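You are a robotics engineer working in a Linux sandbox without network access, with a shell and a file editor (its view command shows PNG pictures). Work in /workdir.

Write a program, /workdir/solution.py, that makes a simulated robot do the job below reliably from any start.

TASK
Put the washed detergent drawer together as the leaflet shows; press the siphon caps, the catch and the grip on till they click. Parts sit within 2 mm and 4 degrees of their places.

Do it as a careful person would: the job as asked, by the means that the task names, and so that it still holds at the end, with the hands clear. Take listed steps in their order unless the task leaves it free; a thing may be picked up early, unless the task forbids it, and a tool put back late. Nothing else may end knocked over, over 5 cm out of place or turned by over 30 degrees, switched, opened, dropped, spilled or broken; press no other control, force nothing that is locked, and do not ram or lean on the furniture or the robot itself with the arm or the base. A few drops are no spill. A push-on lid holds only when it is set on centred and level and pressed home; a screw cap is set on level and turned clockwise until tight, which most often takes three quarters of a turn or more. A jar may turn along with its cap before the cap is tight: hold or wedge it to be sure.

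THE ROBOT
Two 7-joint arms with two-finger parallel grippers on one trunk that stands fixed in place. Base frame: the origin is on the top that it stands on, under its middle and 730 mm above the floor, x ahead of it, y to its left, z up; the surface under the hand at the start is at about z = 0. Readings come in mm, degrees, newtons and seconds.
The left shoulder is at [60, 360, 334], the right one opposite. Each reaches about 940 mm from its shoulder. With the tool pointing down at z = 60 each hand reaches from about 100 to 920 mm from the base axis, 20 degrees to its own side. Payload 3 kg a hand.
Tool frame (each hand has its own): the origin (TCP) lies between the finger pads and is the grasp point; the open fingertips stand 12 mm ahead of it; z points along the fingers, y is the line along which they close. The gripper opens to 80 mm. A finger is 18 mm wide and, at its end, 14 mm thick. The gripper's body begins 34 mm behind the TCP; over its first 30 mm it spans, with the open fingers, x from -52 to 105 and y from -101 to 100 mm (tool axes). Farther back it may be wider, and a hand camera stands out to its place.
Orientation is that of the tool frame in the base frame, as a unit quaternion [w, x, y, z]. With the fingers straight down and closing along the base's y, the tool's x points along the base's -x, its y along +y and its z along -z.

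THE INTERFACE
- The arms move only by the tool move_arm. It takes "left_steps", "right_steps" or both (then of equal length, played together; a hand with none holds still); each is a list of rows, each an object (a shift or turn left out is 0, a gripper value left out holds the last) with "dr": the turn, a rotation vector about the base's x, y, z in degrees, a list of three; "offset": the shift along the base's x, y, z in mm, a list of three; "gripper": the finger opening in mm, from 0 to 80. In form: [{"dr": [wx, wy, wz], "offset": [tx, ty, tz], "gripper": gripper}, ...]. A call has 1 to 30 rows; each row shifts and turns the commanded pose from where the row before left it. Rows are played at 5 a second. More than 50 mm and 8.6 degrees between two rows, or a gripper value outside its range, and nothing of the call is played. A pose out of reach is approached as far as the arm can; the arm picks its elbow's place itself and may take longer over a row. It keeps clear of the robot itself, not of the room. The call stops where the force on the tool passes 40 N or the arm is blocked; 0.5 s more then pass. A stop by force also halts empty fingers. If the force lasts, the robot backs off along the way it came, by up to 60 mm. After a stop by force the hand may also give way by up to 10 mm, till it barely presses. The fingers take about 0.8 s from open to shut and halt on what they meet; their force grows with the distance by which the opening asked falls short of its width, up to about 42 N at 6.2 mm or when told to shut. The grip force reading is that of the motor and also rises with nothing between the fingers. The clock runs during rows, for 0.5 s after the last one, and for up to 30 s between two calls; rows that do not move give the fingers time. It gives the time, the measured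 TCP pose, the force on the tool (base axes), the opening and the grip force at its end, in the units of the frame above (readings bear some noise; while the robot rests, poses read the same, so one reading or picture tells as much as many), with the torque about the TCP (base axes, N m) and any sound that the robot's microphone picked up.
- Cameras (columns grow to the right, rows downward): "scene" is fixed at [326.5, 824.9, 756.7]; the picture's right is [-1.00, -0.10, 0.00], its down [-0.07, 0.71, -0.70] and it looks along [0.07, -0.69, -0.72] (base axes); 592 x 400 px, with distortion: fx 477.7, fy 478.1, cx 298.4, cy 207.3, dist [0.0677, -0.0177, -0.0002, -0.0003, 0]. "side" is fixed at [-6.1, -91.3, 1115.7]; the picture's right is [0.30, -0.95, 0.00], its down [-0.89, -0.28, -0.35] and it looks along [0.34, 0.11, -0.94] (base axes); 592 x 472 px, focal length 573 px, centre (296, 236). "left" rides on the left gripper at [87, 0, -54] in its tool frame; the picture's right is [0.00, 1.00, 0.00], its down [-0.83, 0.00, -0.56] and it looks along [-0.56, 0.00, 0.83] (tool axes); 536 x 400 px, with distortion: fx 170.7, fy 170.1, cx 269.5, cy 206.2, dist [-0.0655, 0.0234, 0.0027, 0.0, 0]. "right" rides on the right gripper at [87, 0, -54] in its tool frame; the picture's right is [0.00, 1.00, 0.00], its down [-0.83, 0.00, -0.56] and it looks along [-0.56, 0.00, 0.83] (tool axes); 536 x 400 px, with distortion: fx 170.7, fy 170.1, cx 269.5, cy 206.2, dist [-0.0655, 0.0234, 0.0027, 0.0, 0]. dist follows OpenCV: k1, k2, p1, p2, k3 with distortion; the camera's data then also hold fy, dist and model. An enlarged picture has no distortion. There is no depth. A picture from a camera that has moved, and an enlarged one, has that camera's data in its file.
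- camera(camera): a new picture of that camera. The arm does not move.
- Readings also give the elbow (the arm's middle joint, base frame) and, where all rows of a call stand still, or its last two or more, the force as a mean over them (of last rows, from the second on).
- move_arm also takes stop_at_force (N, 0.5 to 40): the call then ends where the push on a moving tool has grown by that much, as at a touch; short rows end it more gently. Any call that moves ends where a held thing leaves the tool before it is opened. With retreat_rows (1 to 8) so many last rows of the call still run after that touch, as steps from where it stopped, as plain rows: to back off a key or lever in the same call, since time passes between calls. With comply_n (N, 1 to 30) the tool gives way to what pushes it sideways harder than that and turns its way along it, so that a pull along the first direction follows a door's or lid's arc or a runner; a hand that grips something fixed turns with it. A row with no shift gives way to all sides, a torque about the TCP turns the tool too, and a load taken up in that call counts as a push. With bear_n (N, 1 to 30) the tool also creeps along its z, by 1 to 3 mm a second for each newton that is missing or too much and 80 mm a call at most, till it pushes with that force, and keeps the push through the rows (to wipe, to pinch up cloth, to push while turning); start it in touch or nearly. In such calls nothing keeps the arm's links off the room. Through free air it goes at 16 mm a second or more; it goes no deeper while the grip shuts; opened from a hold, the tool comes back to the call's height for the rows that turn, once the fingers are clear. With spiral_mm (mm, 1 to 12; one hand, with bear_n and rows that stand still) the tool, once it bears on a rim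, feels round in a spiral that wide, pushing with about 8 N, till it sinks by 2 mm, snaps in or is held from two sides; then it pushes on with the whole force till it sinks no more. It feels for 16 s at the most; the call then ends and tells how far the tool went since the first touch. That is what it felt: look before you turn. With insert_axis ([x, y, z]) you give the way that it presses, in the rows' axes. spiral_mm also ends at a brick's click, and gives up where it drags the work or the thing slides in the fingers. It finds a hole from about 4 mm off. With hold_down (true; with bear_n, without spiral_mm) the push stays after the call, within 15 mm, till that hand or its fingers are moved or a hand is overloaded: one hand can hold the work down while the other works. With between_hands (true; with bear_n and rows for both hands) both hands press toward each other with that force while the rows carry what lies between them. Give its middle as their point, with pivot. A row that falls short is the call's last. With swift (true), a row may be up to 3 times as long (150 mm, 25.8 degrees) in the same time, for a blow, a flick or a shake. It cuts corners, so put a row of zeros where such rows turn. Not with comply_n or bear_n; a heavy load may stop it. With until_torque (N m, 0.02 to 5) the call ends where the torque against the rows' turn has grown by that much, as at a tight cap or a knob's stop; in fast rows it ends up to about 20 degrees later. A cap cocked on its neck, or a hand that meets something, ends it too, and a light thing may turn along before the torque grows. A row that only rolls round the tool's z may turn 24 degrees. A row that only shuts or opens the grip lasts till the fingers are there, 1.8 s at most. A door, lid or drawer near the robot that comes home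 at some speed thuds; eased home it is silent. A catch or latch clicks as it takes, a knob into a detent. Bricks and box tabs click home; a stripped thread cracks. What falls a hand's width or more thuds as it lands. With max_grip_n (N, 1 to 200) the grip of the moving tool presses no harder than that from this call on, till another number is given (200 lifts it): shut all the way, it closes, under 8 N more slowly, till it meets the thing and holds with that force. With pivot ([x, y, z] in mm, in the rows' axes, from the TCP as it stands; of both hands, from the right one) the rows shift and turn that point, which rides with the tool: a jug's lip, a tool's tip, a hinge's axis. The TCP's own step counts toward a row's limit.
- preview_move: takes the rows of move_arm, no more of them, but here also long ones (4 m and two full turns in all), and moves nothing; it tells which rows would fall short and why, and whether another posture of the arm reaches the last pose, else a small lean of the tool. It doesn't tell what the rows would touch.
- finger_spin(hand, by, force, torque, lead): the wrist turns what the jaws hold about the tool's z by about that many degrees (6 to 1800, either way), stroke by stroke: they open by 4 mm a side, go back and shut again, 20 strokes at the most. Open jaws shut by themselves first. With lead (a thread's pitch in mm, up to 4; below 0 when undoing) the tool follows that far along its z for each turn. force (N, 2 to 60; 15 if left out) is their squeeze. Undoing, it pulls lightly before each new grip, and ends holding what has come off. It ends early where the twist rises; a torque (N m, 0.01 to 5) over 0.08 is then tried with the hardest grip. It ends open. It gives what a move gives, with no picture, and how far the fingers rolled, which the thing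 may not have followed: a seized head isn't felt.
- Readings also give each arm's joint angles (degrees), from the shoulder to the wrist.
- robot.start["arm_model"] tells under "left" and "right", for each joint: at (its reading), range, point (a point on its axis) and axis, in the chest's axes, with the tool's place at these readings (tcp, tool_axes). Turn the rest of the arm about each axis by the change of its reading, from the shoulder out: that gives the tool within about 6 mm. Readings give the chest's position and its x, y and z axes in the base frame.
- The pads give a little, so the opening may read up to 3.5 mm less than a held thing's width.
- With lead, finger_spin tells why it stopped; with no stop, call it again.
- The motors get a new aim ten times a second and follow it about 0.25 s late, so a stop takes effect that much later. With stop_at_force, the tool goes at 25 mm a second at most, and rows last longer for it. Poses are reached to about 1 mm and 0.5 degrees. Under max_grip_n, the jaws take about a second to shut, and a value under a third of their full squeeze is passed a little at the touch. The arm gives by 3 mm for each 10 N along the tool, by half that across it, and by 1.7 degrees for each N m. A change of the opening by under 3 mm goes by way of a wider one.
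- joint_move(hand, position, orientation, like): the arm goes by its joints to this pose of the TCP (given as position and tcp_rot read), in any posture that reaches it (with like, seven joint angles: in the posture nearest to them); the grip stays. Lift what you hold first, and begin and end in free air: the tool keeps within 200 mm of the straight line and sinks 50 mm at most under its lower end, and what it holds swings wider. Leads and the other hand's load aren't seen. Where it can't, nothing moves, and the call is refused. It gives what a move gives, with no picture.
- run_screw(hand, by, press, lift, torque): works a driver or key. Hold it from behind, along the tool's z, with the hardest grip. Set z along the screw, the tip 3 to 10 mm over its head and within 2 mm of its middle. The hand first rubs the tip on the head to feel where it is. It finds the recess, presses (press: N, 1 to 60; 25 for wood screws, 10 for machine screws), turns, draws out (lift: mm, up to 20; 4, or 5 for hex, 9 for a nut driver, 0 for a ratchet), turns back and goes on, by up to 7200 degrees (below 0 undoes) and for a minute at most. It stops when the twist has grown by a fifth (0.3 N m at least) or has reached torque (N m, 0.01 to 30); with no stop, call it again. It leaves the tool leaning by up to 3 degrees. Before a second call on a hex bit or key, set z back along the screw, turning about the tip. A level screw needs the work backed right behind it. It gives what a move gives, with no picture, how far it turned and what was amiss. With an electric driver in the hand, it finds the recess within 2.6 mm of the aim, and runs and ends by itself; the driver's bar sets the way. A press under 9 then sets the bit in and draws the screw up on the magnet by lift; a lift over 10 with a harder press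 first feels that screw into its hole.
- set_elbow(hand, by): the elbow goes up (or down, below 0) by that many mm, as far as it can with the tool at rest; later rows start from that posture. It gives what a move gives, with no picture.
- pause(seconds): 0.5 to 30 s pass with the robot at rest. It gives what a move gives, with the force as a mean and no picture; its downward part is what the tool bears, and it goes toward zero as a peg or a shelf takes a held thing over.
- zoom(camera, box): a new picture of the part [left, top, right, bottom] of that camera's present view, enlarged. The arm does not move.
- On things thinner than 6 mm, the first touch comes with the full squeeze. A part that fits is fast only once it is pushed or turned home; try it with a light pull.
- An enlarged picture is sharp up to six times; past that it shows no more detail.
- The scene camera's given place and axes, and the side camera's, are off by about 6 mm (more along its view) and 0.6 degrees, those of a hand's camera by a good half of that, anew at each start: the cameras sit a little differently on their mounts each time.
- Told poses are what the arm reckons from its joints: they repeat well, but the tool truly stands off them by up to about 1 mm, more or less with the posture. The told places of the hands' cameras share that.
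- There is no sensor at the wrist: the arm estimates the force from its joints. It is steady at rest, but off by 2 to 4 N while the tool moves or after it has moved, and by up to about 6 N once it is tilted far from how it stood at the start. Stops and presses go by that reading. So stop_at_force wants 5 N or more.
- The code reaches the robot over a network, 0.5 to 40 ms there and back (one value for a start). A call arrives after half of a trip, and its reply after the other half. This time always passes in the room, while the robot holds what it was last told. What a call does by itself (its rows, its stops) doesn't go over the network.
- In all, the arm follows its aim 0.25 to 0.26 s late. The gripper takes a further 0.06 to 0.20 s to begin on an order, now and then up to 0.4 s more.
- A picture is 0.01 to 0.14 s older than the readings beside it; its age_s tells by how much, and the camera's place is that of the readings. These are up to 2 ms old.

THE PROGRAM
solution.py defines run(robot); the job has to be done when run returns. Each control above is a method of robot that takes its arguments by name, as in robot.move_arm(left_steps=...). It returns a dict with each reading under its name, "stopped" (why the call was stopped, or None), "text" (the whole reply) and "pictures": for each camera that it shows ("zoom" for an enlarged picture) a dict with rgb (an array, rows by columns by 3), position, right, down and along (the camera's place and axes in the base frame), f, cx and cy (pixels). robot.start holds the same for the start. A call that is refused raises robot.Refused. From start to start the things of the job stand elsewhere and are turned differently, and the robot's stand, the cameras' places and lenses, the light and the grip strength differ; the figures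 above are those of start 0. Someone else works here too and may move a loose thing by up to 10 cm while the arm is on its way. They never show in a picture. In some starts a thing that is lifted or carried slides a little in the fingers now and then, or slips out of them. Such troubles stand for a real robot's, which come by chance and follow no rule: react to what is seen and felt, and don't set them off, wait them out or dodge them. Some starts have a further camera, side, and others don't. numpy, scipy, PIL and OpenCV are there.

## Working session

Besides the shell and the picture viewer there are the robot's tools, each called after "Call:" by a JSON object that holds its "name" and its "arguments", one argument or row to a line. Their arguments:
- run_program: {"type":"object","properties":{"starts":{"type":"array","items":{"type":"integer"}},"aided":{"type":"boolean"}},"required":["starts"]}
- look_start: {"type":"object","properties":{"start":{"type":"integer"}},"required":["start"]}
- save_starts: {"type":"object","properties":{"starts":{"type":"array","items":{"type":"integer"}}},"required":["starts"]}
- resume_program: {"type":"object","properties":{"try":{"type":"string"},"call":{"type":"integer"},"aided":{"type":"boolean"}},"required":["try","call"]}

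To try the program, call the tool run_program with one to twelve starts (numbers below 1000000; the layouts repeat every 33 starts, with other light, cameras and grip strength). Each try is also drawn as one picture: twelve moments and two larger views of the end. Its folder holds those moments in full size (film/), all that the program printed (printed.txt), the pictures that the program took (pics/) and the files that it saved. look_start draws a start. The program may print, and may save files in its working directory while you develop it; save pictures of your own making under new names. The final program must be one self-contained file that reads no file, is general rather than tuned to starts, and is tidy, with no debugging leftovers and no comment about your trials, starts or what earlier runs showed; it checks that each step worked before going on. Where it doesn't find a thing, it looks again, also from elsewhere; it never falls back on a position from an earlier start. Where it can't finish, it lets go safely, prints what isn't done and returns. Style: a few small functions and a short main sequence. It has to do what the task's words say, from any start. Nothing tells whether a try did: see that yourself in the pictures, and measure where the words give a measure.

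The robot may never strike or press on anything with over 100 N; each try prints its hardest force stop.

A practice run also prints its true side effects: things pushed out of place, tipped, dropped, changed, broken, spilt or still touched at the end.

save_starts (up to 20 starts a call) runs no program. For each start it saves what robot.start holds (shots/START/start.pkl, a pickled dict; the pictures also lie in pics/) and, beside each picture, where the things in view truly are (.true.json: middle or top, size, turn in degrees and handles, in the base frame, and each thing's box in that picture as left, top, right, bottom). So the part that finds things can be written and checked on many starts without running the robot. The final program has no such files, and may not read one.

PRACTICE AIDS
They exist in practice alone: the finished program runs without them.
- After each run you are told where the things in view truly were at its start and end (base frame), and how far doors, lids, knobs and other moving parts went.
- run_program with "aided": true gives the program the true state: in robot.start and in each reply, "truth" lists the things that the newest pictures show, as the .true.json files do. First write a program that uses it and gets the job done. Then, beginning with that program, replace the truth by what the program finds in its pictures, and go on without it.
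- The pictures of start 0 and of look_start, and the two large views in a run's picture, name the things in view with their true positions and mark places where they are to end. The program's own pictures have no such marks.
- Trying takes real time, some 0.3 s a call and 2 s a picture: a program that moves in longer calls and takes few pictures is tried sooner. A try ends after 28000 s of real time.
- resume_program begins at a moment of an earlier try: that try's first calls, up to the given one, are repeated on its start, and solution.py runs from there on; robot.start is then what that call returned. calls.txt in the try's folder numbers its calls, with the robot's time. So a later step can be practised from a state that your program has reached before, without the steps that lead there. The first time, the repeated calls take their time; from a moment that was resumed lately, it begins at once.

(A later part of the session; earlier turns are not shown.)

```bash
cd /workdir && cat src/d_motion.py
```

```text
# ---------------------------------------------------------------- moving the arms

@dataclass(eq=False)
class Grasp:
    thing: Thing
    pose: np.ndarray        # of the thing in the tool frame
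    width: float
    unsteadiness: float
    slack: float = 16       # how much wider than the thing the fingers open to take it
    tries: int = 0          # at putting the thing in

    def opening(self, slack_=None):
        return min(80, self.width + (slack_ or self.slack))


class Bench:
    """The robot, and where everything is believed to be."""

    def __init__(self, robot):
        self.robot, self.readings = robot, dict(robot.start)
        self.arms = [Arm(self, 'left'), Arm(self, 'right')]
        self.area = np.array([(-100, -490), (720, 490)])        # the part of the table known to be free of walls
        self.poses, self.fitted, self.views, self.clicks = {}, [], [], 0
        self.random = np.random.default_rng(0)
        self.rough = set()                                      # the things that were only seen from afar

    def call(self, control, **arguments):
        reply = getattr(self.robot, control)(**arguments)
        self.readings.update(reply)
        heard = reply['text'].partition('heard:')[2].partition('\n')[0]
        self.clicks += heard.count('snap') - heard.count('pop')     # a part pops when it comes undone again
        return reply

    def note(self, thing, pose):
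        """Records where a thing is; what is fitted to the drawer body goes along with it."""
        for part in self.fitted if thing is BODY else []:
            self.poses[part] = pose @ inv(self.poses[BODY]) @ self.poses[part]
        self.poses[thing] = pose

    def count_as_fitted(self, thing):
        self.note(thing, self.poses[BODY] @ thing.seat)
        self.fitted.append(thing)

    @contextmanager
    def supposing(self):
        """Lets the poses be changed for a while, to think a move through."""
        poses = dict(self.poses)
        try:
            yield
        finally:
            self.poses = poses

    @property
    def wanted(self):
        """The part whose turn it is."""
        return next((part for part in STEPS if part not in self.fitted), None)

    def free_arms(self):
        return [arm for arm in self.arms if not arm.load]

    def loose_parts(self):
        return [part for part in STEPS if part not in self.fitted + [arm.held for arm in self.arms]]

    def corners(self, thing):
        return carry(self.poses[thing], thing.shape.bounds)

    def things(self, *but):
        blocks = [placed(pose, grown(thing.shape.blocks, 4 * (thing in self.rough)))
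                  for thing, pose in self.poses.items() if thing not in but]
        return np.vstack(blocks or [np.zeros((0, 16))])

    def screens(self, thing, pose):
        """What would hide parts of a thing at this pose."""
        with self.supposing():
            self.note(thing, pose)
            return self.things(thing)

    def surroundings(self, *but):
        """All that stands on the table, with the robot at rest."""
        return np.vstack([self.obstacles(*but)[1:], *[arm.neighbours() for arm in self.arms]])

    def obstacles(self, *but):
        """The things, the table and its two walls; till the leaflet is found, all room that it might take up."""
        (far, left), wide = self.area[1], (-1500, 1500)
        room = [block((far, 1500), wide, wide, 15), block(wide, (left, 1500), wide, 15)]
        if LEAFLET not in self.poses:
            room.append(block((80, 1500), wide, (0, 275)))
        return np.vstack([TABLE, room, self.things(*but)])


def shortest_path(lengths, passable):
    """The way from node 0 to node 1 of a graph whose links are only tested when they are needed."""
    passable = cache(passable)
    for _ in range(250):
        towards, path = dijkstra(lengths, indices=1, return_predecessors=True)[1], [0]
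        while towards[path[-1]] >= 0:
            a, b = path[-1], towards[path[-1]]
            if not passable(a, b):
                lengths[a, b] = lengths[b, a] = np.inf
                lengths[[a, b]] += 40       # other links of these nodes are likely to be blocked too
                break
            path.append(b)
        if path[-1] == 1:
            return path[1:]


class Arm:
    REST = np.array([0, -40, 0, 105, 0, 115, 0.])

    def __init__(self, bench, name):
        self.bench, self.name = bench, name
        model = bench.readings['arm_model'][name]
        self.signs = np.where(np.arange(7) % 2, 1, np.sign(model['axis'][0][Z]))
        self.limits = np.sort(np.array(model['range']) * self.signs[:, None])
        self.limbs = [placed(np.diag([1., self.signs[0], 1, 1]), balls) for balls in LINK_BALLS]    # one arm is mirrored
        self.shoulder = shift(*np.add(bench.readings['chest position'], model['point'][0]))
        self.first_picture = bench.readings['pictures'][name]
        self.bias = np.zeros(3)                     # from the told tool position to that of the latest picture
        self.told_mount = inv(self.tool) @ camera_pose(self.first_picture)
        self.mount = self.told_mount
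        self.table_tone = None                      # how its camera renders the table
        self.load = None                            # the grasp of what it holds
        self.mishaps = []                           # the tool poses at which something went wrong

    def read(self, what):
        return np.array(self.bench.readings[f'{self.name}_{what}'])

    @property
    def other(self):
        return next(arm for arm in self.bench.arms if arm is not self)

    @property
    def held(self):
        return self.load and self.load.thing

    @property
    def joints(self):
        return self.read('joint angles') * self.signs

    @property
    def opening(self):
        return float(self.read('grip_width'))

    @property
    def tool(self):
        pose = shift(*self.read('position') + self.bias)
        pose[:3, :3] = Rotation.from_quat(np.roll(self.read('tcp_rot'), -1)).as_matrix()
        return pose

    @property
    def camera(self):
        return self.tool @ self.mount

    def tool_at(self, joints):
        return link_poses(self.shoulder, joints)[-1]

    def hand(self, tools, opening=None):
        """The blocks of the hand at these poses: empty with the given opening, or else as it is now."""
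        blocks = [placed(tools, PALM + finger_blocks(self.opening if opening is None else opening))]
        if self.load and opening is None:
            blocks.append(placed(tools @ self.load.pose, self.load.thing.shape.blocks))
        return np.concatenate(blocks, -2)

    def outline(self, joints):
        links = link_poses(self.shoulder, joints)
        return np.vstack([placed(self.shoulder, FOOT), *map(placed, links, self.limbs + [PALM + finger_blocks(self.opening)])])

    def neighbours(self):
        """The mast, and the other arm where it rests."""
        return np.vstack([MAST, self.other.outline(self.REST)])

    def clearance(self, joints, obstacles, opening=None):
        """For each posture, the hand's distance from the obstacles, and the least of the arm's other distances."""
        links = link_poses(self.shoulder, joints)
        limbs, hand = list(map(placed, links, self.limbs)), self.hand(links[-1], opening)
        base = np.hstack([placed(np.tile(self.shoulder, (len(joints), 1, 1)), FOOT), limbs[0], limbs[1][:, :2]])
        feet = np.vstack([placed(arm.shoulder, KEEP_OUT) for arm in self.bench.arms])
        others = [gap(np.hstack([*limbs[4:], hand]), base), gap(placed(links[-1], PALM), feet),
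                  gap(np.hstack([*limbs[2:], hand]), self.neighbours()), gap(np.hstack(limbs[2:]), obstacles)]
        return gap(hand, obstacles), np.min(others, 0)

    def strain(self, joints):
        """How awkward each posture is, and how far from the present one."""
        return (norm((joints - EASY_POSTURE) * [0.5, 0.3, 1, 0.3, 1, 0.3, 0.2], axis=-1) / 100
                + norm(joints - self.joints, axis=-1) / 300 + 5 / (1 + slack(self.limits, joints).clip(0)))

    def folding(self, tool):
        """A cost for tool poses at which the arm may fold up tight, where straight moves get stuck."""
        x, y, z = (inv(tool) @ self.shoulder)[:3, 3]
        wrist_to_shoulder = np.hypot(np.hypot(x, y) - 88, z + 207)
        return np.clip((245 - wrist_to_shoulder) / 12, 0, 4) ** 2

    def misgiving(self, stroke):
        """A cost for going back to where something went wrong, the more so with the tool turned the same way."""
        steps = [step_between(np.array(stroke), pose) for pose in self.mishaps]
        return sum(3 for step in steps for part in (step, step[:, :3]) if norm(part, axis=1).min() < 12)

    def reach(self, stroke, obstacles, opening=None):
        """The cost and posture at the stroke's first pose from which the tool best goes through the others."""
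        joints = postures(self.shoulder, self.limits, stroke[-1])
        cost = np.zeros(len(joints))
        for tool in reversed(stroke):
            if not len(joints):
                break
            joints = follow(self.shoulder, joints, tool)
            free, own = self.clearance(joints, obstacles, opening)
            missed = abs(self.tool_at(joints) - tool).max((1, 2))
            good = (free > 0.5) & (own > 8) & (slack(self.limits, joints) > 2) & (missed < 0.5)
            joints, cost = joints[good], np.maximum(cost, self.strain(joints) + (30 - own) ** 2 / 100)[good]
        risk = max(map(self.folding, stroke)) + self.misgiving(stroke)
        return (cost.min() + risk, joints[cost.argmin()]) if len(joints) else NO_PLAN

    def waypoints(self, ends):
        """Postures worth trying between two others: about the straight way, above it, and close to its ends."""
        random = self.bench.random
        vias = ends[0] + random.uniform(-0.1, 1.1, (80, 1)).clip(0, 1) * (ends[1] - ends[0])
        detours = (self.REST - vias) * random.uniform(0, 1, vias.shape) ** np.resize((3, 0.5), 7) + random.normal(0, 20, vias.shape)
        line, near = np.tile(np.linspace(*ends, 7), (3, 1)), np.tile(ends, (16, 1))
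        shifts = np.vstack([np.outer(np.repeat((30, 60, 100), 7), UP), random.uniform((-70, -70, 0), 70, (32, 3))])
        bases = np.vstack([line, near])
        shifted = follow(self.shoulder, bases, np.array([shift(*step) for step in shifts]) @ self.tool_at(bases))
        return np.vstack([vias + random.uniform(0, 1, (80, 1)) * detours, shifted]).clip(*(self.limits + (6, -6)).T)

    def route(self, goal):
        """Postures that lead to the goal by clear straight moves of the joints; the margin shrinks toward the ends."""
        obstacles = np.vstack([self.bench.obstacles(self.held), self.other.outline(self.other.joints)])
        ends = np.array([self.joints, goal])
        at_ends = np.array(self.clearance(ends, obstacles))[..., None]

        def clear(joints):
            need = at_ends - 2 + margin ** 2 / 1000 * norm(joints - ends[:, None], axis=2)
            return (np.array(self.clearance(joints, obstacles)) > need.min(1).clip(None, margin)).all(0)

        def passable(a, b):
            return clear(np.linspace(nodes[a], nodes[b], int(norm(nodes[a] - nodes[b]) / 3) + 13)).all()

        for margin in (20, 20, 14, 14, 10, 10, 6, 6, 6):
            vias = self.waypoints(ends)
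            nodes = np.vstack([ends, vias[clear(vias)]])
            heights = self.tool_at(nodes)[:, Z, 3] * bool(self.load)
            lengths = norm(nodes[:, None] - nodes, axis=2) + abs(heights[:, None] - heights) / 4 + 40
            if path := shortest_path(lengths, passable):
                return nodes[path]
        raise NoWay(f'the {self.name} arm has no clear way')

    def call(self, control, **arguments):
        """Makes a move, and notices if the load is lost on the way."""
        reply = self.bench.call(control, **arguments)
        if thing := self.held:
            self.bench.note(thing, self.tool @ self.load.pose)
            if reply['stopped'] and 'stop_at_force' not in arguments:
                self.bench.call('pause', seconds=0.5)
            if self.opening < 1:
                self.load = None
                self.bench.note(thing, thing.shape.lowered(self.bench.poses[thing]))
                self.open(80)
                raise Failed(f'the {thing.name} slipped out of the fingers')
        return reply

    def swing(self, joints, halvings=3):
        """Turns the joints straight to a posture, in shorter stages if need be."""
        tool = self.tool_at(joints)
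        try:
            reply = self.call('joint_move', hand=self.name, position=tool[:3, 3].tolist(),
                              orientation=np.roll(Rotation.from_matrix(tool[:3, :3]).as_quat(), 1).tolist(),
                              like=(joints * self.signs).tolist())
        except self.bench.robot.Refused:
            if halvings:
                for stage in ((self.joints + joints) / 2, joints):
                    self.swing(stage, halvings - 1)
                return
            reply = self.slide(tool)
        self.check(reply, tool, 12)

    def check(self, reply, goal, tolerance):
        """Makes sure that a move got to its goal."""
        if norm((self.tool - goal)[:3, 3]) > tolerance:
            if reply['stopped']:
                raise Blocked(f'the {self.name} arm met something')
            raise NoWay(f'the {self.name} arm fell short')

    @contextmanager
    def attempt(self, tool):
        """Remembers the tool pose if what is tried there fails, so that another is chosen next time."""
        try:
            yield
        except (NoWay, Blocked):
            self.mishaps.append(tool)
            raise

    def get_clear(self):
        """Lifts the hand straight up till it and its load touch nothing."""
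        for _ in range(5):
            if gap(self.hand(self.tool[None]), self.bench.obstacles(self.held, self.other.held, LEAFLET)) > 1:
                return
            self.slide(shift(z=20) @ self.tool, 5, stop_at_force=12)
        raise NoWay(f'the {self.name} hand does not get clear')

    def go(self, goal):
        """Moves through free air into a posture."""
        if abs(goal - self.joints).max() < 1:
            return
        if goal is not self.REST and not self.other.load:
            self.other.go(self.REST)
        self.get_clear()
        with self.attempt(self.tool_at(goal)):
            for via in self.route(goal):
                for joints in np.linspace(self.joints, via, 2 + int(norm(via - self.joints) / 90))[1:]:
                    self.swing(joints)

    def rows(self, goal, pace):
        step = step_between(self.tool, goal)
        count = int(np.clip(np.ceil(max(norm(step[:3]) / pace, norm(step[3:]) / min(8, pace / 2))), 1, 28))
        return [{'offset': (step[:3] / count).tolist(), 'dr': (step[3:] / count).tolist()}] * count

    def play(self, rows, **options):
        return self.call('move_arm', **{self.name + '_steps': rows}, **options)

    def slide(self, goal, pace=20, **options):
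        """Moves the tool straight to a pose."""
        return self.play(self.rows(goal, pace), **options)

    def open(self, width):
        return self.play([{'gripper': float(np.clip(width, 0, 80))}])

    def picture(self, points=None):
        """A view from the hand's camera, enlarged to the given points if there are any."""
        if points is None:
            picture = self.bench.robot.camera(camera=self.name)['pictures'][self.name]
        else:
            size = np.array(self.first_picture['rgb'].shape[1::-1])
            rays = carry(inv(self.camera), points)
            pixels = cv2.projectPoints((rays / rays[:, 2:].clip(1)).clip(-2, 2), np.zeros(3), np.zeros(3),
                                       lens_of(self.first_picture), np.array(self.first_picture.get('dist', [0.] * 5)))[0][:, 0]
            low = (pixels.min(0) - 12).clip(0, size - 30)
            high = (pixels.max(0) + 12).clip(low + 30, size)
            picture = self.bench.robot.zoom(camera=self.name, box=[int(v) for v in (*low, *high)])['pictures']['zoom']
        view = View(self, picture)
        self.bias = view.tool[:3, 3] - self.read('position')
        return view

    def viewpoints(self, points, used=()):
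        """Costs and postures from which the camera sees a box aslant, and not as the used views do; best first."""
        axes = unit(points[[1, 2, 4]] - points[0])
        middle, obstacles, found = points.mean(0), self.bench.obstacles(), []
        if self.other.load:
            obstacles = np.vstack([obstacles, self.other.outline(self.other.joints)])
        near = max(190, 1.5 * norm(points - middle, axis=1).max())
        screens = np.vstack([obstacles, placed(self.shoulder, FOOT), self.neighbours()])
        screens = screens[(abs(screens[:, :3] - middle) > np.ptp(points, axis=0) / 2).any(1)]
        for yaw, (far, lean) in product(range(0, 360, 24), ((1, -10), (1.1, 5), (1.3, -25), (1.5, -10), (1.3, 20), (2, 0))):
            tool = turn(Z, yaw) @ DOWN @ turn(Y, lean)
            camera = tool @ self.mount
            eye = middle - near * far * camera[:3, Z]
            hidden = screened((points + middle) / 2, eye, screens).mean()
            stale = sum(max(0, camera[:3, Z] @ view.camera[:3, Z] - 0.5) for view in used)
            joints = postures(self.shoulder, self.limits, shift(*eye - camera[:3, 3]) @ tool)[::3]
            edge_on = max(0, 0.35 - abs(axes @ camera[:3, Z]).min())
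            found += zip(self.strain(joints) + 2 * far + 6 * (hidden + stale + edge_on), joints)
        found.sort(key=COST)
        for first in range(0, len(found), 50):
            batch = found[first:first + 50]
            free = np.minimum(*self.clearance(np.array([joints for _, joints in batch]), obstacles))
            yield from (option for option, distance in zip(batch, free) if distance > 25)
```

```bash
cd /workdir && cat src/e_vision.py src/f_finding.py
```

```text
# ---------------------------------------------------------------- seeing

# Ranges of lightness, of red over blue and of green, each in per cent (logarithmic) against the table's colour.
COLOURS = {'table': [(-60, 40), (-12, 11), (-5, 4)], 'white': [(-10, 130), (17, 48), (-3, 9)],
           'pale': [(22, 120), (-14, 9), (-3, 7)], 'grey': [(-110, 42), (7, 44), (-4, 7)],
           'black': [(-130, 12), (13, 34), (-4, 5)], 'wood': [(-90, 60), (55, 108), (0, 15)],
           'yellow': [(-110, 70), (85, 190), (17, 60)], 'teal': [(-140, 50), (-60, 40), (14, 42)],
           'blue': [(-120, 60), (-100, -19), (-10, 7)], 'green': [(-110, 70), (2, 48), (22, 70)],
           'red': [(-130, 50), (55, 170), (-60, -15)]}
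SHADES = np.array([[1 / 3, 1 / 3, 1 / 3], [1, 0, -1], [-1 / 2, 1, -1 / 2]]).T * 100


def camera_pose(picture):
    pose = shift(*picture['position'])
    pose[:3, :3] = Rotation.from_matrix(np.column_stack([picture[k] for k in ('right', 'down', 'along')])).as_matrix()
    return pose


def lens_of(picture):
    return np.array([[picture['f'], 0, picture['cx'] - 0.5],
                     [0, picture.get('fy', picture['f']), picture['cy'] - 0.5], [0, 0, 1]])


class View:
    """A picture from a hand's camera."""

    def __init__(self, arm, picture):
        self.arm, self.lens = arm, lens_of(picture)
        self.tool = camera_pose(picture) @ inv(arm.told_mount)
        self.robot = np.vstack([MAST] + [each.outline(each.joints) for each in arm.bench.arms])
        self.rgb = picture['rgb']
        if 'dist' in picture:
            self.rgb = cv2.undistort(self.rgb, self.lens, np.array(picture['dist'], float))
        self.tones = np.log(cv2.GaussianBlur(self.rgb.astype(np.float32), (0, 0), 0.7) + 12)
        self.size = np.array(self.rgb.shape[1::-1])

    @property
    def camera(self):
        return self.tool @ self.arm.mount

    def pixels(self, points):
        rays = carry(self.lens @ inv(self.camera)[:3], points)
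        return rays[..., :2] / rays[..., 2:].clip(1, None)

    def sample(self, image, points):
        pixels = self.pixels(points).astype(np.float32)
        return cv2.remap(image, pixels, None, cv2.INTER_LINEAR, borderMode=cv2.BORDER_REPLICATE)

    def shows(self, points, screens):
        inside = (abs(self.pixels(points) - self.size / 2) < self.size / 2 - 4).all(1)
        inside[inside] = ~screened(points[inside], self.camera[:3, 3], np.vstack([self.robot, screens]))
        return inside

    @cached_property
    def table(self):
        """Which pixels of a wide view show the table, the bluest of the large things in it."""
        warmth = self.tones @ SHADES[:, 1]
        return abs(warmth - np.percentile(warmth, 10) - 2) < 10

    @property
    def table_tone(self):
        return np.median(self.tones[self.table], 0)

    @cached_property
    def shades(self):
        """Lightness, red over blue and green of each pixel, against the table around it."""
        shades = ((self.tones - self.table_tone) @ SHADES).astype(np.float32)
        nearby = cv2.GaussianBlur(np.dstack([shades * self.table[..., None], self.table]), (0, 0), 45)
        return shades - nearby[..., :3] / (nearby[..., 3:] + 0.03)

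    def likeness(self, colours):
        ranges = [np.transpose(COLOURS[colour]) for colour in colours]
        depths = [(np.minimum(self.shades - low, high - self.shades) / (16, 5, 4)).min(2) for low, high in ranges]
        return (0.5 + np.max(depths, 0)).clip(0, 1)

    def clear_part(self, screens, area):
        """For each pixel, whether it looks down into the area, past the robot and the screens."""
        columns, rows = self.size // 5
        pixels = box(np.linspace(0, self.size[0], columns), np.linspace(0, self.size[1], rows), (1,))
        rays, eye = pixels @ (self.camera[:3, :3] @ inv(self.lens)).T, self.camera[:3, 3]
        points = eye + rays * (14 - eye[Z]) / rays[:, Z:].clip(None, -0.1)
        clear = self.shows(points, screens) & ((area[0] < points[:, :2]) & (points[:, :2] < area[1])).all(1)
        return cv2.resize(clear.reshape(columns, rows).T.astype(np.float32), self.size) > 0.99


def grid(area, height, spacing=5):
    return np.mgrid[area[0][X]:area[1][X]:spacing, area[0][Y]:area[1][Y]:spacing, height:height + 1].T[0].astype(float)


def colour_vote(colours, views, screens, area):
    """A function that tells for points what share of the views shows one of these colours there."""
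    clear = [view.clear_part(grown(screens, 6), area) for view in views]
    maps = [np.dstack([view.likeness(colours) * part, part]).astype(np.float32) for view, part in zip(views, clear)]

    def vote(points):
        total = sum(view.sample(image, points) for view, image in zip(views, maps))
        return (total[..., 0] + 0.1) / (total[..., 1] + 0.5)
    return vote


def hue_match(thing, pose, views, screens):
    """How well the views show the thing's hue where it would be at this pose (0 to 1)."""
    points, (low, high) = carry(pose, thing.shape.fringe), np.transpose(COLOURS[thing.colour])
    shades = np.vstack([view.sample(view.tones, points[None])[0, view.shows(points, screens)] - view.arm.table_tone
                        for view in views]) @ SHADES
    likeness = (1 + 2 * np.minimum(shades - low, high - shades) / (high - low))[:, 1:].min(1).clip(0, 1)
    return likeness.sum() / (len(likeness) + 1)


def candidates(thing, vote, area, rests):
    """A few distinct poses at which the thing would fill a patch of its colour, each with its merit."""
    random, shape = np.random.default_rng(0), thing.shape
    inside, around = shape.probes

    def merit(poses):
        filled, spilt = ((vote(p @ poses[:, :3, :3].swapaxes(1, 2) + poses[:, None, :3, 3]) ** 2).mean(1) for p in (inside, around))
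        return filled - spilt

    found = []
    for rest in rests:
        middle = carry(rest, shape.middle)
        places = grid(area, middle[Z])
        odds = vote(places).ravel().astype(float) ** 5
        spots = np.column_stack([random.choice(places.reshape(-1, 3), 3000, p=odds / odds.sum())[:, :2], random.uniform(0, 360, 3000)])
        for keep, scatter in ((100, 0.2), (50, 0.12), (25, 0.08), (12, 0.05), (8, 0.03), (6, 0.02), (6, 0.01), (3, 0)):
            poses = turn(Z, spots[:, 2])
            poses[:, :2, 3], poses[:, Z, 3] = spots[:, :2], middle[Z]
            poses = poses @ shift(*-middle) @ rest
            merits, best = merit(poses), []
            for i in np.argsort(-merits):
                if len(best) < keep and (norm(spots[best, :2] - spots[i, :2], axis=1) > 3 * shape.size.max() / (keep + 5)).all():
                    best.append(i)
            jitter = random.normal(0, scatter, (800 // len(best), len(best), 3)) * (shape.size.max() / 2, shape.size.max() / 2, 200)
            jitter[0] = 0
            spots = (spots[best] + jitter).reshape(-1, 3)
        found += zip(merits[best], poses[best])
    return sorted(found, key=COST, reverse=True)


STRIDES = np.arange(-24, 25)


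def edge_evidence(thing, pose, view, screens, reach):
    eye = view.camera[:3, 3]
    points, ways = thing.shape.edges(carry(inv(pose), eye))
    points, ways = carry(pose, points), ways @ pose[:3, :3].T
    shown = view.shows(points, screens)
    if not shown.any():
        return np.zeros((0, 6)), np.zeros((0, len(STRIDES)))
    points, ways = points[shown], ways[shown]
    across = unit(np.cross(ways, points - eye))
    stride = np.maximum(reach / STRIDES[-1], 0.4 * (points - eye) @ view.camera[:3, Z] / view.lens[0, 0])[:, None]
    lines = points[:, None] + (across * stride)[:, None] * STRIDES[:, None]
    tones = np.mean([view.sample(view.tones, lines + (k * ways * stride)[:, None]) for k in (-6, -3, 0, 3, 6)], 0)
    slope = (gaussian_filter1d(tones, 1, axis=1, order=1, mode='nearest') ** 2).sum(2)
    peaks = (slope == maximum_filter1d(slope, 3)) * 1.4 * slope / (slope + 2 * gaussian_filter1d(slope, 8) + 0.02 ** 2)
    return np.hstack([across, np.radians(np.cross(points - pose[:3, 3], across))]) / stride, peaks


def fit(thing, guess, views, screens, leeway, reaches=(16, 6, 2.5, 1.5), axes=np.eye(4)):
    """The pose at which the thing's edges best match the views, and how well (0 to 1). The leeway is how far the
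    guess may be off along and about the axes; each round looks as far as its reach to both sides of every edge."""
    pose, random, frame = guess, np.random.default_rng(0), np.kron(np.eye(2), axes[:3, :3]) / leeway
    prior = frame @ frame.T
    for reach in reaches:
        effect, peaks = map(np.vstack, zip(*[edge_evidence(thing, pose, view, screens, reach) for view in views]))
        if len(peaks) < 20:
            return guess, 0
        rarity = dot(effect @ inv(effect.T @ effect / len(effect) + 20 * prior), effect)
        rarity /= rarity.sum()          # the few edges that fix a direction count as much as the many that fix another
        spread = gaussian_filter1d(peaks, 2, axis=1) * 5 * rarity
        spread[:, [0, -1]] = 0
        drift, step = step_between(guess, pose), np.zeros(6)
        scatter = inv(effect.T @ effect / len(effect) / 6 ** 2 + prior)
        for _ in range(8):
            steps = random.multivariate_normal(step, scatter, 400)
            places = (effect @ steps.T + len(STRIDES) / 2).astype(int).clip(0, len(STRIDES) - 1)
            merit = np.take_along_axis(spread, places, 1).sum(0) - 0.005 * norm((steps + drift) @ frame, axis=1) ** 2
            best = steps[merit.argsort()[-30:]]
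            step, scatter = best.mean(0), np.cov(best.T) * 1.2
        step = best[-1]
        for width in (2, 2, 2, 1.5, 1.5, 1.5):
            near = peaks * np.exp(-0.5 * ((STRIDES - (effect @ step)[:, None]) / width) ** 2)
            step = np.linalg.solve(effect.T @ (effect * dot(near, rarity)) + 0.1 * prior,
                                   effect.T @ (near * rarity) @ STRIDES - 0.1 * prior @ drift)
        pose = nudged(pose, step)
    weights = (unit(effect[:, :3]) @ turn(Z, np.arange(0, 180, 5))[:, :3, X].T) ** 4
    return pose, (near.max(1).mean() + (near.max(1) @ weights / weights.sum(0)).min()) / 2


# ---------------------------------------------------------------- finding the things

SURE_MATCH, GOOD_MATCH, FAIR_MATCH = 0.35, 0.27, 0.2


def survey(bench):
    """Takes fresh wide views of the whole table."""
    bench.views = []
    for arm, side in zip(bench.arms, (1, -1)):
        for x, y, yaw in ((330, 340, 0), (240, 130, 20), (400, 60, 50), (560, 330, 165)):
            tool = turn(Z, -side * yaw) @ DOWN @ turn(Y, 15)
            tool = shift(*(x, side * y, 480) - (tool @ arm.mount)[:3, 3]) @ tool
            joints = arm.reach([tool], bench.obstacles())[1]
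            if joints is not None and not arm.load:
                arm.go(joints)
                bench.views.append(arm.picture())


def measure_table(bench):
    for arm in bench.arms:
        arm.table_tone = np.median([view.table_tone for view in bench.views if view.arm is arm], 0)
    everywhere = np.array([(-300, -1100), (1000, 1100)])
    places = grid(everywhere, 0, 10)
    table = colour_vote(['table'], bench.views, bench.things(), everywhere)(places) > 0.6
    xs, ys = places[0, table.sum(0) > 35, X], places[table.sum(1) > 25, 0, Y]
    bench.area = np.array([(xs.min(), ys.min()), (xs.max(), ys.max())])


def share_over(bench, support, points):
    if support not in bench.poses:
        return 0
    return (abs(carry(inv(bench.poses[support]), points) - support.shape.middle) < support.shape.size / 2)[:, :2].all(1).mean()


def fit_at_rest(bench, thing, guess, views, reaches):
    """Fits a thing that lies flat on the table or the rack, or else is propped up somehow."""
    points = carry(guess, thing.shape.marks[:, 0])
    on_rack, in_body = (share_over(bench, support, points) * (thing in STEPS) for support in (RACK, BODY))
    laid, slip, level = thing.shape.laid(guess, RACK_FLOOR * round(on_rack)), max(3, reaches[0] / 2), (guess, 0)
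    if in_body < 0.3:
        level = fit(thing, laid, views, bench.screens(thing, laid), (slip, slip, slip / 5, 0.4, 0.4, 6), reaches)
    if thing not in STEPS or level[1] > SURE_MATCH and on_rack in (0, 1) and tilt_of(laid) < 1:
        return level
    if on_rack or in_body or gap(placed(laid[None], thing.shape.blocks), bench.things(thing)) < 5:
        start = thing.shape.raised(guess, RACK_FLOOR * on_rack)
        propped = fit(thing, start, views, bench.things(thing), (slip, slip, 3, 5, 5, 6), reaches)
        return propped if propped[1] > 1.1 * level[1] else level
    return level


def fit_by_hue(bench, thing, guess, views, reaches):
    """Like fit_at_rest, but the match also takes the thing's hue into account."""
    pose, match = fit_at_rest(bench, thing, guess, views, reaches)
    return pose, match * hue_match(thing, pose, views, bench.screens(thing, pose))


def variants(thing, pose):
    """The poses that a rough look may have taken for this one."""
    undersides = thing.shape.undersides[:None if thing in STEPS else 1]
    poses = [pose @ flip for flip in thing.shape.lookalikes]
    return [p for p in poses if (undersides @ p[Z, :3]).min() < -0.8] or [pose]


def best_variant(bench, thing, pose, views, reaches):
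    results = [fit_by_hue(bench, thing, variant, views, reaches) for variant in variants(thing, pose)]
    return max(results, key=lambda result: result[1] * credit(result[0]))


def credit(pose):
    return 1 if tilt_of(pose) < 20 else 0.85


def search(bench, thing, fallen):
    """Rough poses of the thing in the wide views, likeliest first."""
    rests, found = {}, []
    for pose in [np.eye(4), turn(X, 90), turn(Y, 90), turn(X, 150)][:None if fallen else 1]:
        rest = thing.shape.laid(pose)
        rests.setdefault(round(carry(rest, thing.shape.corners)[:, Z].max() / 8), rest)
    whole = [thing] + bench.fitted * (thing is BODY)
    vote = colour_vote({part.colour for part in whole}, bench.views, bench.things(RACK, *whole), bench.area)
    options = candidates(thing, vote, bench.area, rests.values())
    for merit, guess in options[:5]:
        if merit >= 0.4 * abs(options[0][0]):
            pose, match = best_variant(bench, thing, guess, bench.views, (max(16, thing.shape.size.max() / 5), 16))
            found.append((-merit * match, pose))
    return [pose for _, pose in sorted(found, key=COST)]


def look_at(points, arms, used=(), wide=False):
    """A view of the corners of a box, from another side than the used views."""
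    options = [(cost, joints, arm) for arm in arms for cost, joints in islice(arm.viewpoints(points, used), 0, 20, 5)]
    for _, joints, arm in sorted(options, key=COST):
        with suppress(NoWay):
            arm.go(joints)
            return arm.picture(None if wide else points)
    raise NoWay('no camera gets a view')


def inspect(bench, thing, guess):
    """Looks closely where the thing is supposed to be, till it is clear how it lies. Tells whether it is there."""
    views, pose, reaches = [], guess, (max(16, thing.shape.size.max() / 6), 16, 6, 2.5, 1.5)
    while len(views) < 4:
        views.append(look_at(carry(pose, thing.shape.bounds), bench.free_arms(), views))
        pose = best_variant(bench, thing, pose, views[-1:], reaches)[0]
        options = [fit_at_rest(bench, thing, p, views[-1:], reaches[1:])[0] for p in variants(thing, pose)]
        matches = np.array([[fit_by_hue(bench, thing, p, [view], reaches[2:])[1] for view in views] for p in options])
        totals = matches.sum(1) * [credit(p) for p in options]
        pose, best, rivals = options[totals.argmax()], matches[totals.argmax()], np.sort(totals)[:-1]
        if best[-1] > GOOD_MATCH and totals.max() - rivals.max(initial=GOOD_MATCH) > 0.12:
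            break
        if best.max() < GOOD_MATCH:
            pose = guess
            if len(views) >= 2:
                return False
    on_rack = thing in STEPS and share_over(bench, RACK, carry(pose, thing.shape.corners)) == 1
    bench.note(thing, thing.shape.raised(pose, RACK_FLOOR * on_rack))
    bench.rough.discard(thing)
    return True


def calibrate(arm):
    """Finds how the camera truly sits on the hand, from views of the drawer body from three sides.
    Tells whether the views agree."""
    bench, views = arm.bench, []
    while len(views) < 3:
        views.append(look_at(bench.corners(BODY), [arm], views))
    fits = [fit(BODY, bench.poses[BODY], [view], bench.things(BODY), (8, 8, 5, 0.6, 0.6, 4)) for view in views]
    if min(match for _, match in fits) < GOOD_MATCH:
        return False
    seen = [carry(inv(view.camera) @ pose, BODY.shape.bounds) for view, (pose, _) in zip(views, fits)]

    def unpack(x):
        return arm.told_mount @ nudged(np.eye(4), x[:6]), shift(*x[6:8]) @ turn(Z, x[8])

    def misfit(x):
        mount, body = unpack(x)
        errors = [carry(view.tool @ mount, corners) - carry(body, BODY.shape.bounds) for view, corners in zip(views, seen)]
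        return np.append(errors, x[:6] / (4, 4, 4, 0.5, 0.5, 0.5))

    body = fits[0][0]
    best = least_squares(misfit, [*np.zeros(6), *body[:2, 3], np.degrees(np.arctan2(body[Y, X], body[X, X]))])
    if abs(best.fun).max() > 3:
        return False
    arm.mount, bench.poses[BODY] = unpack(best.x)
    bench.rough.discard(BODY)
    return True


def look_around(bench, pose):
    """Takes fresh wide views of the table around a pose."""
    bench.views = []
    while len(bench.views) < 4:
        region = box((-110, 110), (-110, 110), (0, 40)) + [*pose[:2, 3], 0]
        bench.views.append(look_at(region, bench.free_arms(), bench.views, wide=True))


def locate(bench, thing):
    """Finds the thing exactly: where it was last seen, or else around there, or else anywhere on the table."""
    if inspect(bench, thing, bench.poses[thing]):
        return
    for look in (partial(look_around, pose=bench.poses[thing]), survey):
        look(bench)
        if any(inspect(bench, thing, guess) for guess in search(bench, thing, thing in STEPS)[:4]):
            return
    raise Failed(f'the {thing.name} was not found')


def spot(bench, things):
    """Notes roughly where these things are in the wide views."""
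    for thing in things:
        for _ in range(3):
            if poses := search(bench, thing, thing is LONG):
                bench.note(thing, poses[0])
                bench.rough.add(thing)
                break
            survey(bench)
        else:
            raise Failed(f'the {thing.name} was not found')


def look_again(bench, *but):
    """Notes anew where the drawer body and the loose parts are."""
    survey(bench)
    spot(bench, [part for part in bench.loose_parts() if part not in but])
    locate(bench, BODY)


def take_stock(bench):
    for arm in bench.arms:
        arm.slide(shift(-40, 0, 60) @ arm.tool, 40)
    survey(bench)
    measure_table(bench)
    spot(bench, (LEAFLET, BODY))
    for arm in reversed(bench.arms):
        if not any(calibrate(arm) or locate(bench, BODY) for _ in range(4)):
            raise Failed('the drawer body could not be measured')
    bench.note(LEAFLET, fit_at_rest(bench, LEAFLET, bench.poses[LEAFLET], bench.views, (16, 8))[0])
    spot(bench, (RACK, GREEN_CAP, BLUE_CAP, SHORT, GATE, COVER, CATCH, PANEL, GRIP, LONG))
    with suppress(Failed):
        locate(bench, RACK)
```

```bash
cd /workdir && cat src/g_planning.py
```

```text
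# ---------------------------------------------------------------- planning the moves

TIGHT_SLACK, RELEASE_SLACK, WIDE_SLACK, HOVER = 6, 10, 26, 60


def cheapest(plans, enough):
    """The cheapest of the first few plans that can be carried out. A plan is a cost and what to do."""
    return min(islice((plan for plan in plans if plan[0] < np.inf), enough), key=COST, default=NO_PLAN)


@cache
def grasps(thing):
    """All the ways to hold a thing."""
    found = {}
    for (point, closing, width, back, shaky), flip, lean in product(thing.pinches, (0, 180), range(0, 360, 15)):
        tool, approach = shift(*point), ACROSS if closing @ UP else -UP
        tool[:3, :3] = np.column_stack([np.cross(closing, approach), closing, approach])
        tool = tool @ turn(Z, flip) @ turn(Y, lean) @ shift(z=-back)
        if gap(placed(tool[None], PALM + finger_blocks(width + 3)), thing.shape.blocks) > 0.3:
            unsteadiness = norm((point - thing.shape.middle)[:2]) / 40 + back / 7 + shaky
            for pose in inv(turn(Z, thing.alike) @ tool):
                found.setdefault(tuple(pose.round(3).ravel()), Grasp(thing, pose, width, unsteadiness))
    return list(found.values())


def handy(bench, options, pose, slack_=None):
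    """The grasps that leave the hand room with their thing at this pose, each with its awkwardness, best first."""
    if not options:
        return []
    tools = pose @ inv([grasp.pose for grasp in options])
    hands = np.array([placed(tool, PALM + finger_blocks(grasp.opening(slack_))) for tool, grasp in zip(tools, options)])
    free, above = gap(hands, bench.obstacles(options[0].thing)[1:], 12), gap(hands, TABLE, 1)
    costs = (180 - tilt_of(tools)) / 10 + (12 - free) ** 2 / 40 + [grasp.unsteadiness for grasp in options]
    return [(costs[i], options[i]) for i in np.argsort(costs) if free[i] > 1 and above[i] > 0.5]


def lift_height(bench, thing, pose):
    """How far the thing has to rise from a pose to be clear of what is around it."""
    heights = np.arange(0, 90, 2)
    lifted = placed(np.array([shift(z=height) @ pose for height in heights]), thing.shape.blocks)
    return heights[gap(lifted, bench.obstacles(thing, LEAFLET)) < 6].max(initial=0) + 2


def reach_to_pick(arm, grasp, pose):
    tool = pose @ inv(grasp.pose)
    stroke = [tool @ shift(z=-HOVER), tool @ shift(z=-HOVER / 2), shift(z=30) @ tool, tool]
    return arm.reach(stroke, arm.bench.obstacles(grasp.thing), grasp.opening())


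def reach_to_put(arm, grasp, pose):
    bench, thing, tool = arm.bench, grasp.thing, pose @ inv(grasp.pose)
    room = arm.folding(tool) < 9 and handy(bench, [grasp], pose, RELEASE_SLACK)
    if not room or room_along(bench, thing, pose[None], BODY, *bench.fitted) < 3:
        return NO_PLAN
    height = lift_height(bench, thing, pose) + 25
    stroke = [shift(z=height) @ tool, shift(z=HOVER) @ tool, shift(z=HOVER / 2) @ tool, tool]
    cost, joints = arm.reach(stroke, bench.obstacles(thing), grasp.opening(RELEASE_SLACK))
    return cost + room[0][0], joints


def via_seat(arm, grasp):
    """Plans to put a held thing into its seat."""
    def plan(seat):
        cost, joints = reach_to_put(arm, grasp, arm.bench.poses[BODY] @ seat)
        return cost, partial(insert, arm, joints, seat)
    return cheapest(map(plan, grasp.thing.seat @ turn(Z, grasp.thing.alike)), 6) if grasp.tries < 3 else NO_PLAN


def seating_grasps(bench, thing, limit=np.inf):
    """The arms and grasps with which the thing can be put into its seat, at a cost under the limit."""
    seat = bench.poses[BODY] @ thing.seat
    options = product(handy(bench, grasps(thing), seat, RELEASE_SLACK), bench.arms)
    return ((arm, grasp) for (_, grasp), arm in options if reach_to_put(arm, grasp, seat)[0] < limit)


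def free_spots(bench, thing):
    """A few places on the table with much room around them, and not by the part whose turn it is; best first."""
    places, spots = grid(bench.area + [(0, 130), (-130, -130)], 0, 25).reshape(-1, 3), []
    places = places[places[:, X] > 190]
    reserved = [ball(*bench.poses[bench.wanted][:3, 3], 150)] if thing is not bench.wanted else []
    room = gap(np.array([[ball(*place, 0)] for place in places]), np.vstack([bench.surroundings(thing), *reserved]), 170)
    for place in places[np.argsort(norm(places - (400, 0, 0), axis=1) / 5 - room)]:
        if len(spots) < 8 and all(norm(place - other) > 100 for other in spots):
            spots.append(place)
    return spots


@cache
def landings(grasp):
    """The ways to let a held thing go on the table, upright ones first: the pose that it comes to rest in,
    the pose nearest to that which the hand allows, and how likely it is to topple instead (surely at 1)."""
    shape, hand, found = grasp.thing.shape, PALM + finger_blocks(grasp.opening(RELEASE_SLACK)), {}
    for lean in range(-90, 91, 5):
        pose = shape.lowered(DOWN @ turn(Y, lean) @ shift(*-carry(grasp.pose, shape.middle)) @ grasp.pose)
        rest = shape.laid(pose)
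        tip, size = norm(step_between(pose, rest)[3:]), np.ptp(carry(rest, shape.corners), axis=0)
        if gap(placed(pose @ inv(grasp.pose)[None], hand), TABLE) > 0.6:
            wobble = (tip + 4) / min(35, np.degrees(np.arctan2(size[:2].min(), size[Z])))
            found.setdefault(shape.imprint(rest), []).append((rest, pose, wobble))
    return sorted((min(ways, key=itemgetter(2)) for ways in found.values()), key=lambda way: tilt_of(way[0]))


def via_table(bench, thing, onward=(), steady=True):
    """A planner to set a held thing down, where it can be taken again for one of the onward planners."""
    spots = np.array([shift(*spot) @ turn(Z, yaw) for spot in free_spots(bench, thing) for yaw in range(0, 360, 45)])
    leads_on = cache(lambda arm, grasp: any(planner(arm, grasp)[1] for planner in onward))
    good_spots = {}

    def spots_for(rest):
        roomy = spots[room_along(bench, thing, spots @ rest) > 20]
        if not onward or not len(roomy):
            return roomy
        options = product(handy(bench, grasps(thing), roomy[0] @ rest, WIDE_SLACK), bench.arms)
        takers = list(islice(((arm, grasp) for (_, grasp), arm in options if leads_on(arm, grasp)), 10))
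        return (spot for spot in roomy
                if any(handy(bench, [grasp], spot @ rest, WIDE_SLACK) and reach_to_pick(arm, grasp, spot @ rest)[0] < 6
                       for arm, grasp in takers))

    def plans(arm, grasp):
        for rest, pose, wobble in (way for way in landings(grasp) if way[2] < 0.7 or not steady):
            if (key := thing.shape.imprint(rest)) not in good_spots:
                good_spots[key] = list(islice(spots_for(rest), 16))
            for spot in good_spots[key]:
                cost, joints = reach_to_put(arm, grasp, spot @ pose)
                yield cost + 15 * wobble + tilt_of(rest) / 10, partial(set_down, arm, joints, spot @ pose)
    return lambda arm, grasp: cheapest(plans(arm, grasp), 3)


def via_other_hand(bench, thing):
    """A planner to pass a held thing to the other hand, in a grasp that suits its seat."""
    takers = cache(lambda: list(seating_grasps(bench, thing)))
    places = [shift(*(place + (400, 0, 0)) / 2 + height * UP) for place in free_spots(bench, thing)[:2] for height in (180, 260)]
    spins = np.tile(np.eye(4), (3000, 1, 1))
    spins[:, :3, :3] = Rotation.random(len(spins), 0).as_matrix()
    wrist = [ball(0, 0, -132, 47), ball(0, 0, -187, 48)]

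    def meetings(arm, given, taken):
        inward = unit(-arm.shoulder[:3, 3] * (0, 1, 1))
        poses = spins @ shift(*-thing.shape.middle)
        ease = (poses @ inv(given.pose))[:, :3, Z] @ inward + (poses @ inv(taken.pose))[:, :3, Z] @ (inward * (1, -1, 1))
        for place, pose in product(places, poses[np.argsort(-ease)[:20:4]]):
            tool, other = place @ pose @ inv(given.pose), place @ pose @ inv(taken.pose)
            cost, joints = arm.reach([tool, tool @ shift(z=-HOVER)], bench.obstacles(thing), given.opening(RELEASE_SLACK))
            if cost < np.inf and gap(placed(place @ pose[None], thing.shape.blocks), bench.obstacles(thing)) > 25:
                more, theirs = arm.other.reach([other @ shift(z=-HOVER), other],
                                               np.vstack([bench.obstacles(thing), arm.outline(joints)]), taken.opening())
                yield cost + more + taken.unsteadiness, partial(hand_over, arm, joints, taken, theirs)

    def plans(arm, given):
        hand = placed(inv(given.pose), wrist + PALM + finger_blocks(given.opening(RELEASE_SLACK)))
        for taker, taken in takers():
            if taker is not arm and gap(placed(inv(taken.pose)[None], wrist + PALM + finger_blocks(taken.opening())), hand) > 12:
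                yield cheapest(meetings(arm, given, taken), 3)
    return lambda arm, grasp: cheapest(plans(arm, grasp), 2)


def pick_cost(bench, thing, limit=np.inf):
    """About what it costs to pick the thing up where it lies, if it is under the limit."""
    pose = bench.poses[thing]
    options = product(handy(bench, grasps(thing), pose), bench.arms)
    costs = (cost + reach_to_pick(arm, grasp, pose)[0] for (cost, grasp), arm in options if cost < limit)
    return next((cost for cost in costs if cost < limit), np.inf)


def within_reach(bench, thing):
    return pick_cost(bench, thing) < np.inf


def room_along(bench, thing, path, *but):
    """How much room a thing has around it at each of these poses on the table."""
    return gap(placed(path, thing.shape.blocks), bench.surroundings(thing, *but))


def via_sweep(bench, thing):
    """A planner to use a held part as a rake, for a thing that lies where no hand gets at it."""
    pose, corners, sweeps = bench.poses[thing], bench.corners(thing), []
    for far, yaw in [] if within_reach(bench, thing) else product((100, 60), range(0, 360, 15)):
        frame = shift(*corners.mean(0)[:2]) @ turn(Z, yaw)
        path = np.array([shift(*frame[:3, X] * distance) for distance in range(0, far + 1, 10)])
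        with bench.supposing():
            bench.note(thing, path[-1] @ pose)
            if room_along(bench, thing, path[1:] @ pose).min() > 3 and (cost := pick_cost(bench, thing, 9)) < 9:
                sweeps.append((cost, frame @ shift(carry(inv(frame), corners)[:, X].min() - 6), path))

    def plans(arm, grasp):
        for (later, behind, path), spin, side in product(sorted(sweeps, key=COST), turn(Z, (0, 90, 180, 270)), SIDES):
            front, half, _ = carry(spin, grasp.thing.shape.bounds).max(0)
            start = behind @ shift(-front, side * (half - 12), 2) @ spin
            if half > front and grasp.tries < 2 and room_along(bench, grasp.thing, path @ start, thing).min() > 8:
                cost, joints = reach_to_put(arm, grasp, start)
                yield cost + later, partial(sweep, arm, joints, start, path[-1], thing)
    return lambda arm, grasp: cheapest(plans(arm, grasp), 6)


def planners(bench, thing):
    """The ways on for a thing once it is held, plainest first."""
    plain = [via_seat, via_table(bench, thing, [via_seat]), via_other_hand(bench, thing)]
    return plain + [via_table(bench, thing, plain)]


def anywhere(bench, thing):
    """The ways to put a held thing aside."""
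    return [via_table(bench, thing, [via_seat]), via_table(bench, thing), via_table(bench, thing, steady=False)]


def plan_pick(bench, thing, onward, limit=np.inf, tight=False):
    """Plans to pick a thing up, at a cost under the limit, so that one of the onward planners can go on with it."""
    pose = bench.poses[thing]
    options = [replace(grasp, slack=TIGHT_SLACK) if tight else grasp for grasp in grasps(thing)]
    options = list(product(handy(bench, options, pose), bench.arms))
    reach = cache(lambda arm, grasp: reach_to_pick(arm, grasp, pose))

    def plans(planner):
        for (awkwardness, grasp), arm in options:
            cost, joints = reach(arm, grasp)
            if cost < limit:
                yield awkwardness + cost + planner(arm, grasp)[0], partial(pick, arm, joints, grasp)

    for planner in onward if any(reach(arm, grasp)[0] < limit for (_, grasp), arm in options) else []:
        if action := cheapest(plans(planner), 24 if planner is via_seat else 6)[1]:
            return action


def plan_clearing(bench, thing):
    """Plans to pick up another part that stands in the way of this one."""
    loose = [(norm((bench.poses[part] - bench.poses[thing])[:2, 3]), part) for part in STEPS if part not in bench.fitted + [thing]]
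    for other in (part for distance, part in sorted(loose, key=COST) if distance < 300):
        with bench.supposing():
            del bench.poses[other]
            helps = plan_pick(bench, thing, planners(bench, thing))
        if helps:
            locate(bench, other)
            if action := plan_pick(bench, other, anywhere(bench, other)[:2]):
                return action


def plan_raking(bench, thing):
    """Plans to pick up a long part with which this one can be swept into reach."""
    rakes, planner = [part for part in (COVER, PANEL, GRIP) if part not in bench.fitted + [thing]], via_sweep(bench, thing)
    for rake in (part for part in rakes if plan_pick(bench, part, [planner])):
        locate(bench, rake)
        return plan_pick(bench, rake, [planner])


def plan_drag(bench, suits):
    """Plans the least shift of the drawer body after which the test suits holds."""
    pose, middle = bench.poses[BODY], shift(*BODY.shape.middle)
    steps = {(*(turn(Z, way)[:2, X] * far).round(), 0, 0, 0, spin)
             for way, far, spin in product(range(0, 360, 30), (0, 20, 40), (0, -12, 12, -24, 24))}
    for step in sorted(steps, key=norm):
        path = np.array([nudged(pose @ middle, np.multiply(step, share)) @ inv(middle) for share in np.linspace(0, 1, 5)])
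        room = room_along(bench, BODY, path, *bench.fitted).clip(None, 6)
        with bench.supposing():
            bench.note(BODY, path[-1])
            if room.min() < room[0] or not suits():
                continue

        def plan(arm, grasp):
            first, last = path[[0, -1]] @ inv(grasp.pose)
            cost, joints = arm.reach([shift(z=HOVER) @ first, first, shift(z=HOVER) @ last, last],
                                     bench.obstacles(BODY, *bench.fitted), 20)
            return cost + grasp.unsteadiness, partial(drag_body, arm, joints, grasp, last @ inv(first))

        fitted = bench.things(*set(bench.poses) - {BODY, *bench.fitted})
        upright = [grasp for _, grasp in handy(bench, grasps(BODY), pose) if tilt_of(grasp.pose) > 160
                   and gap(placed(pose @ inv(grasp.pose)[None], PALM + finger_blocks(20)), fitted) > 2]
        if action := cheapest((plan(arm, grasp) for grasp in upright for arm in bench.arms), 12)[1]:
            return action


def can_seat(bench, things, limit=np.inf):
    return all(any(seating_grasps(bench, thing, limit)) for thing in things)
```

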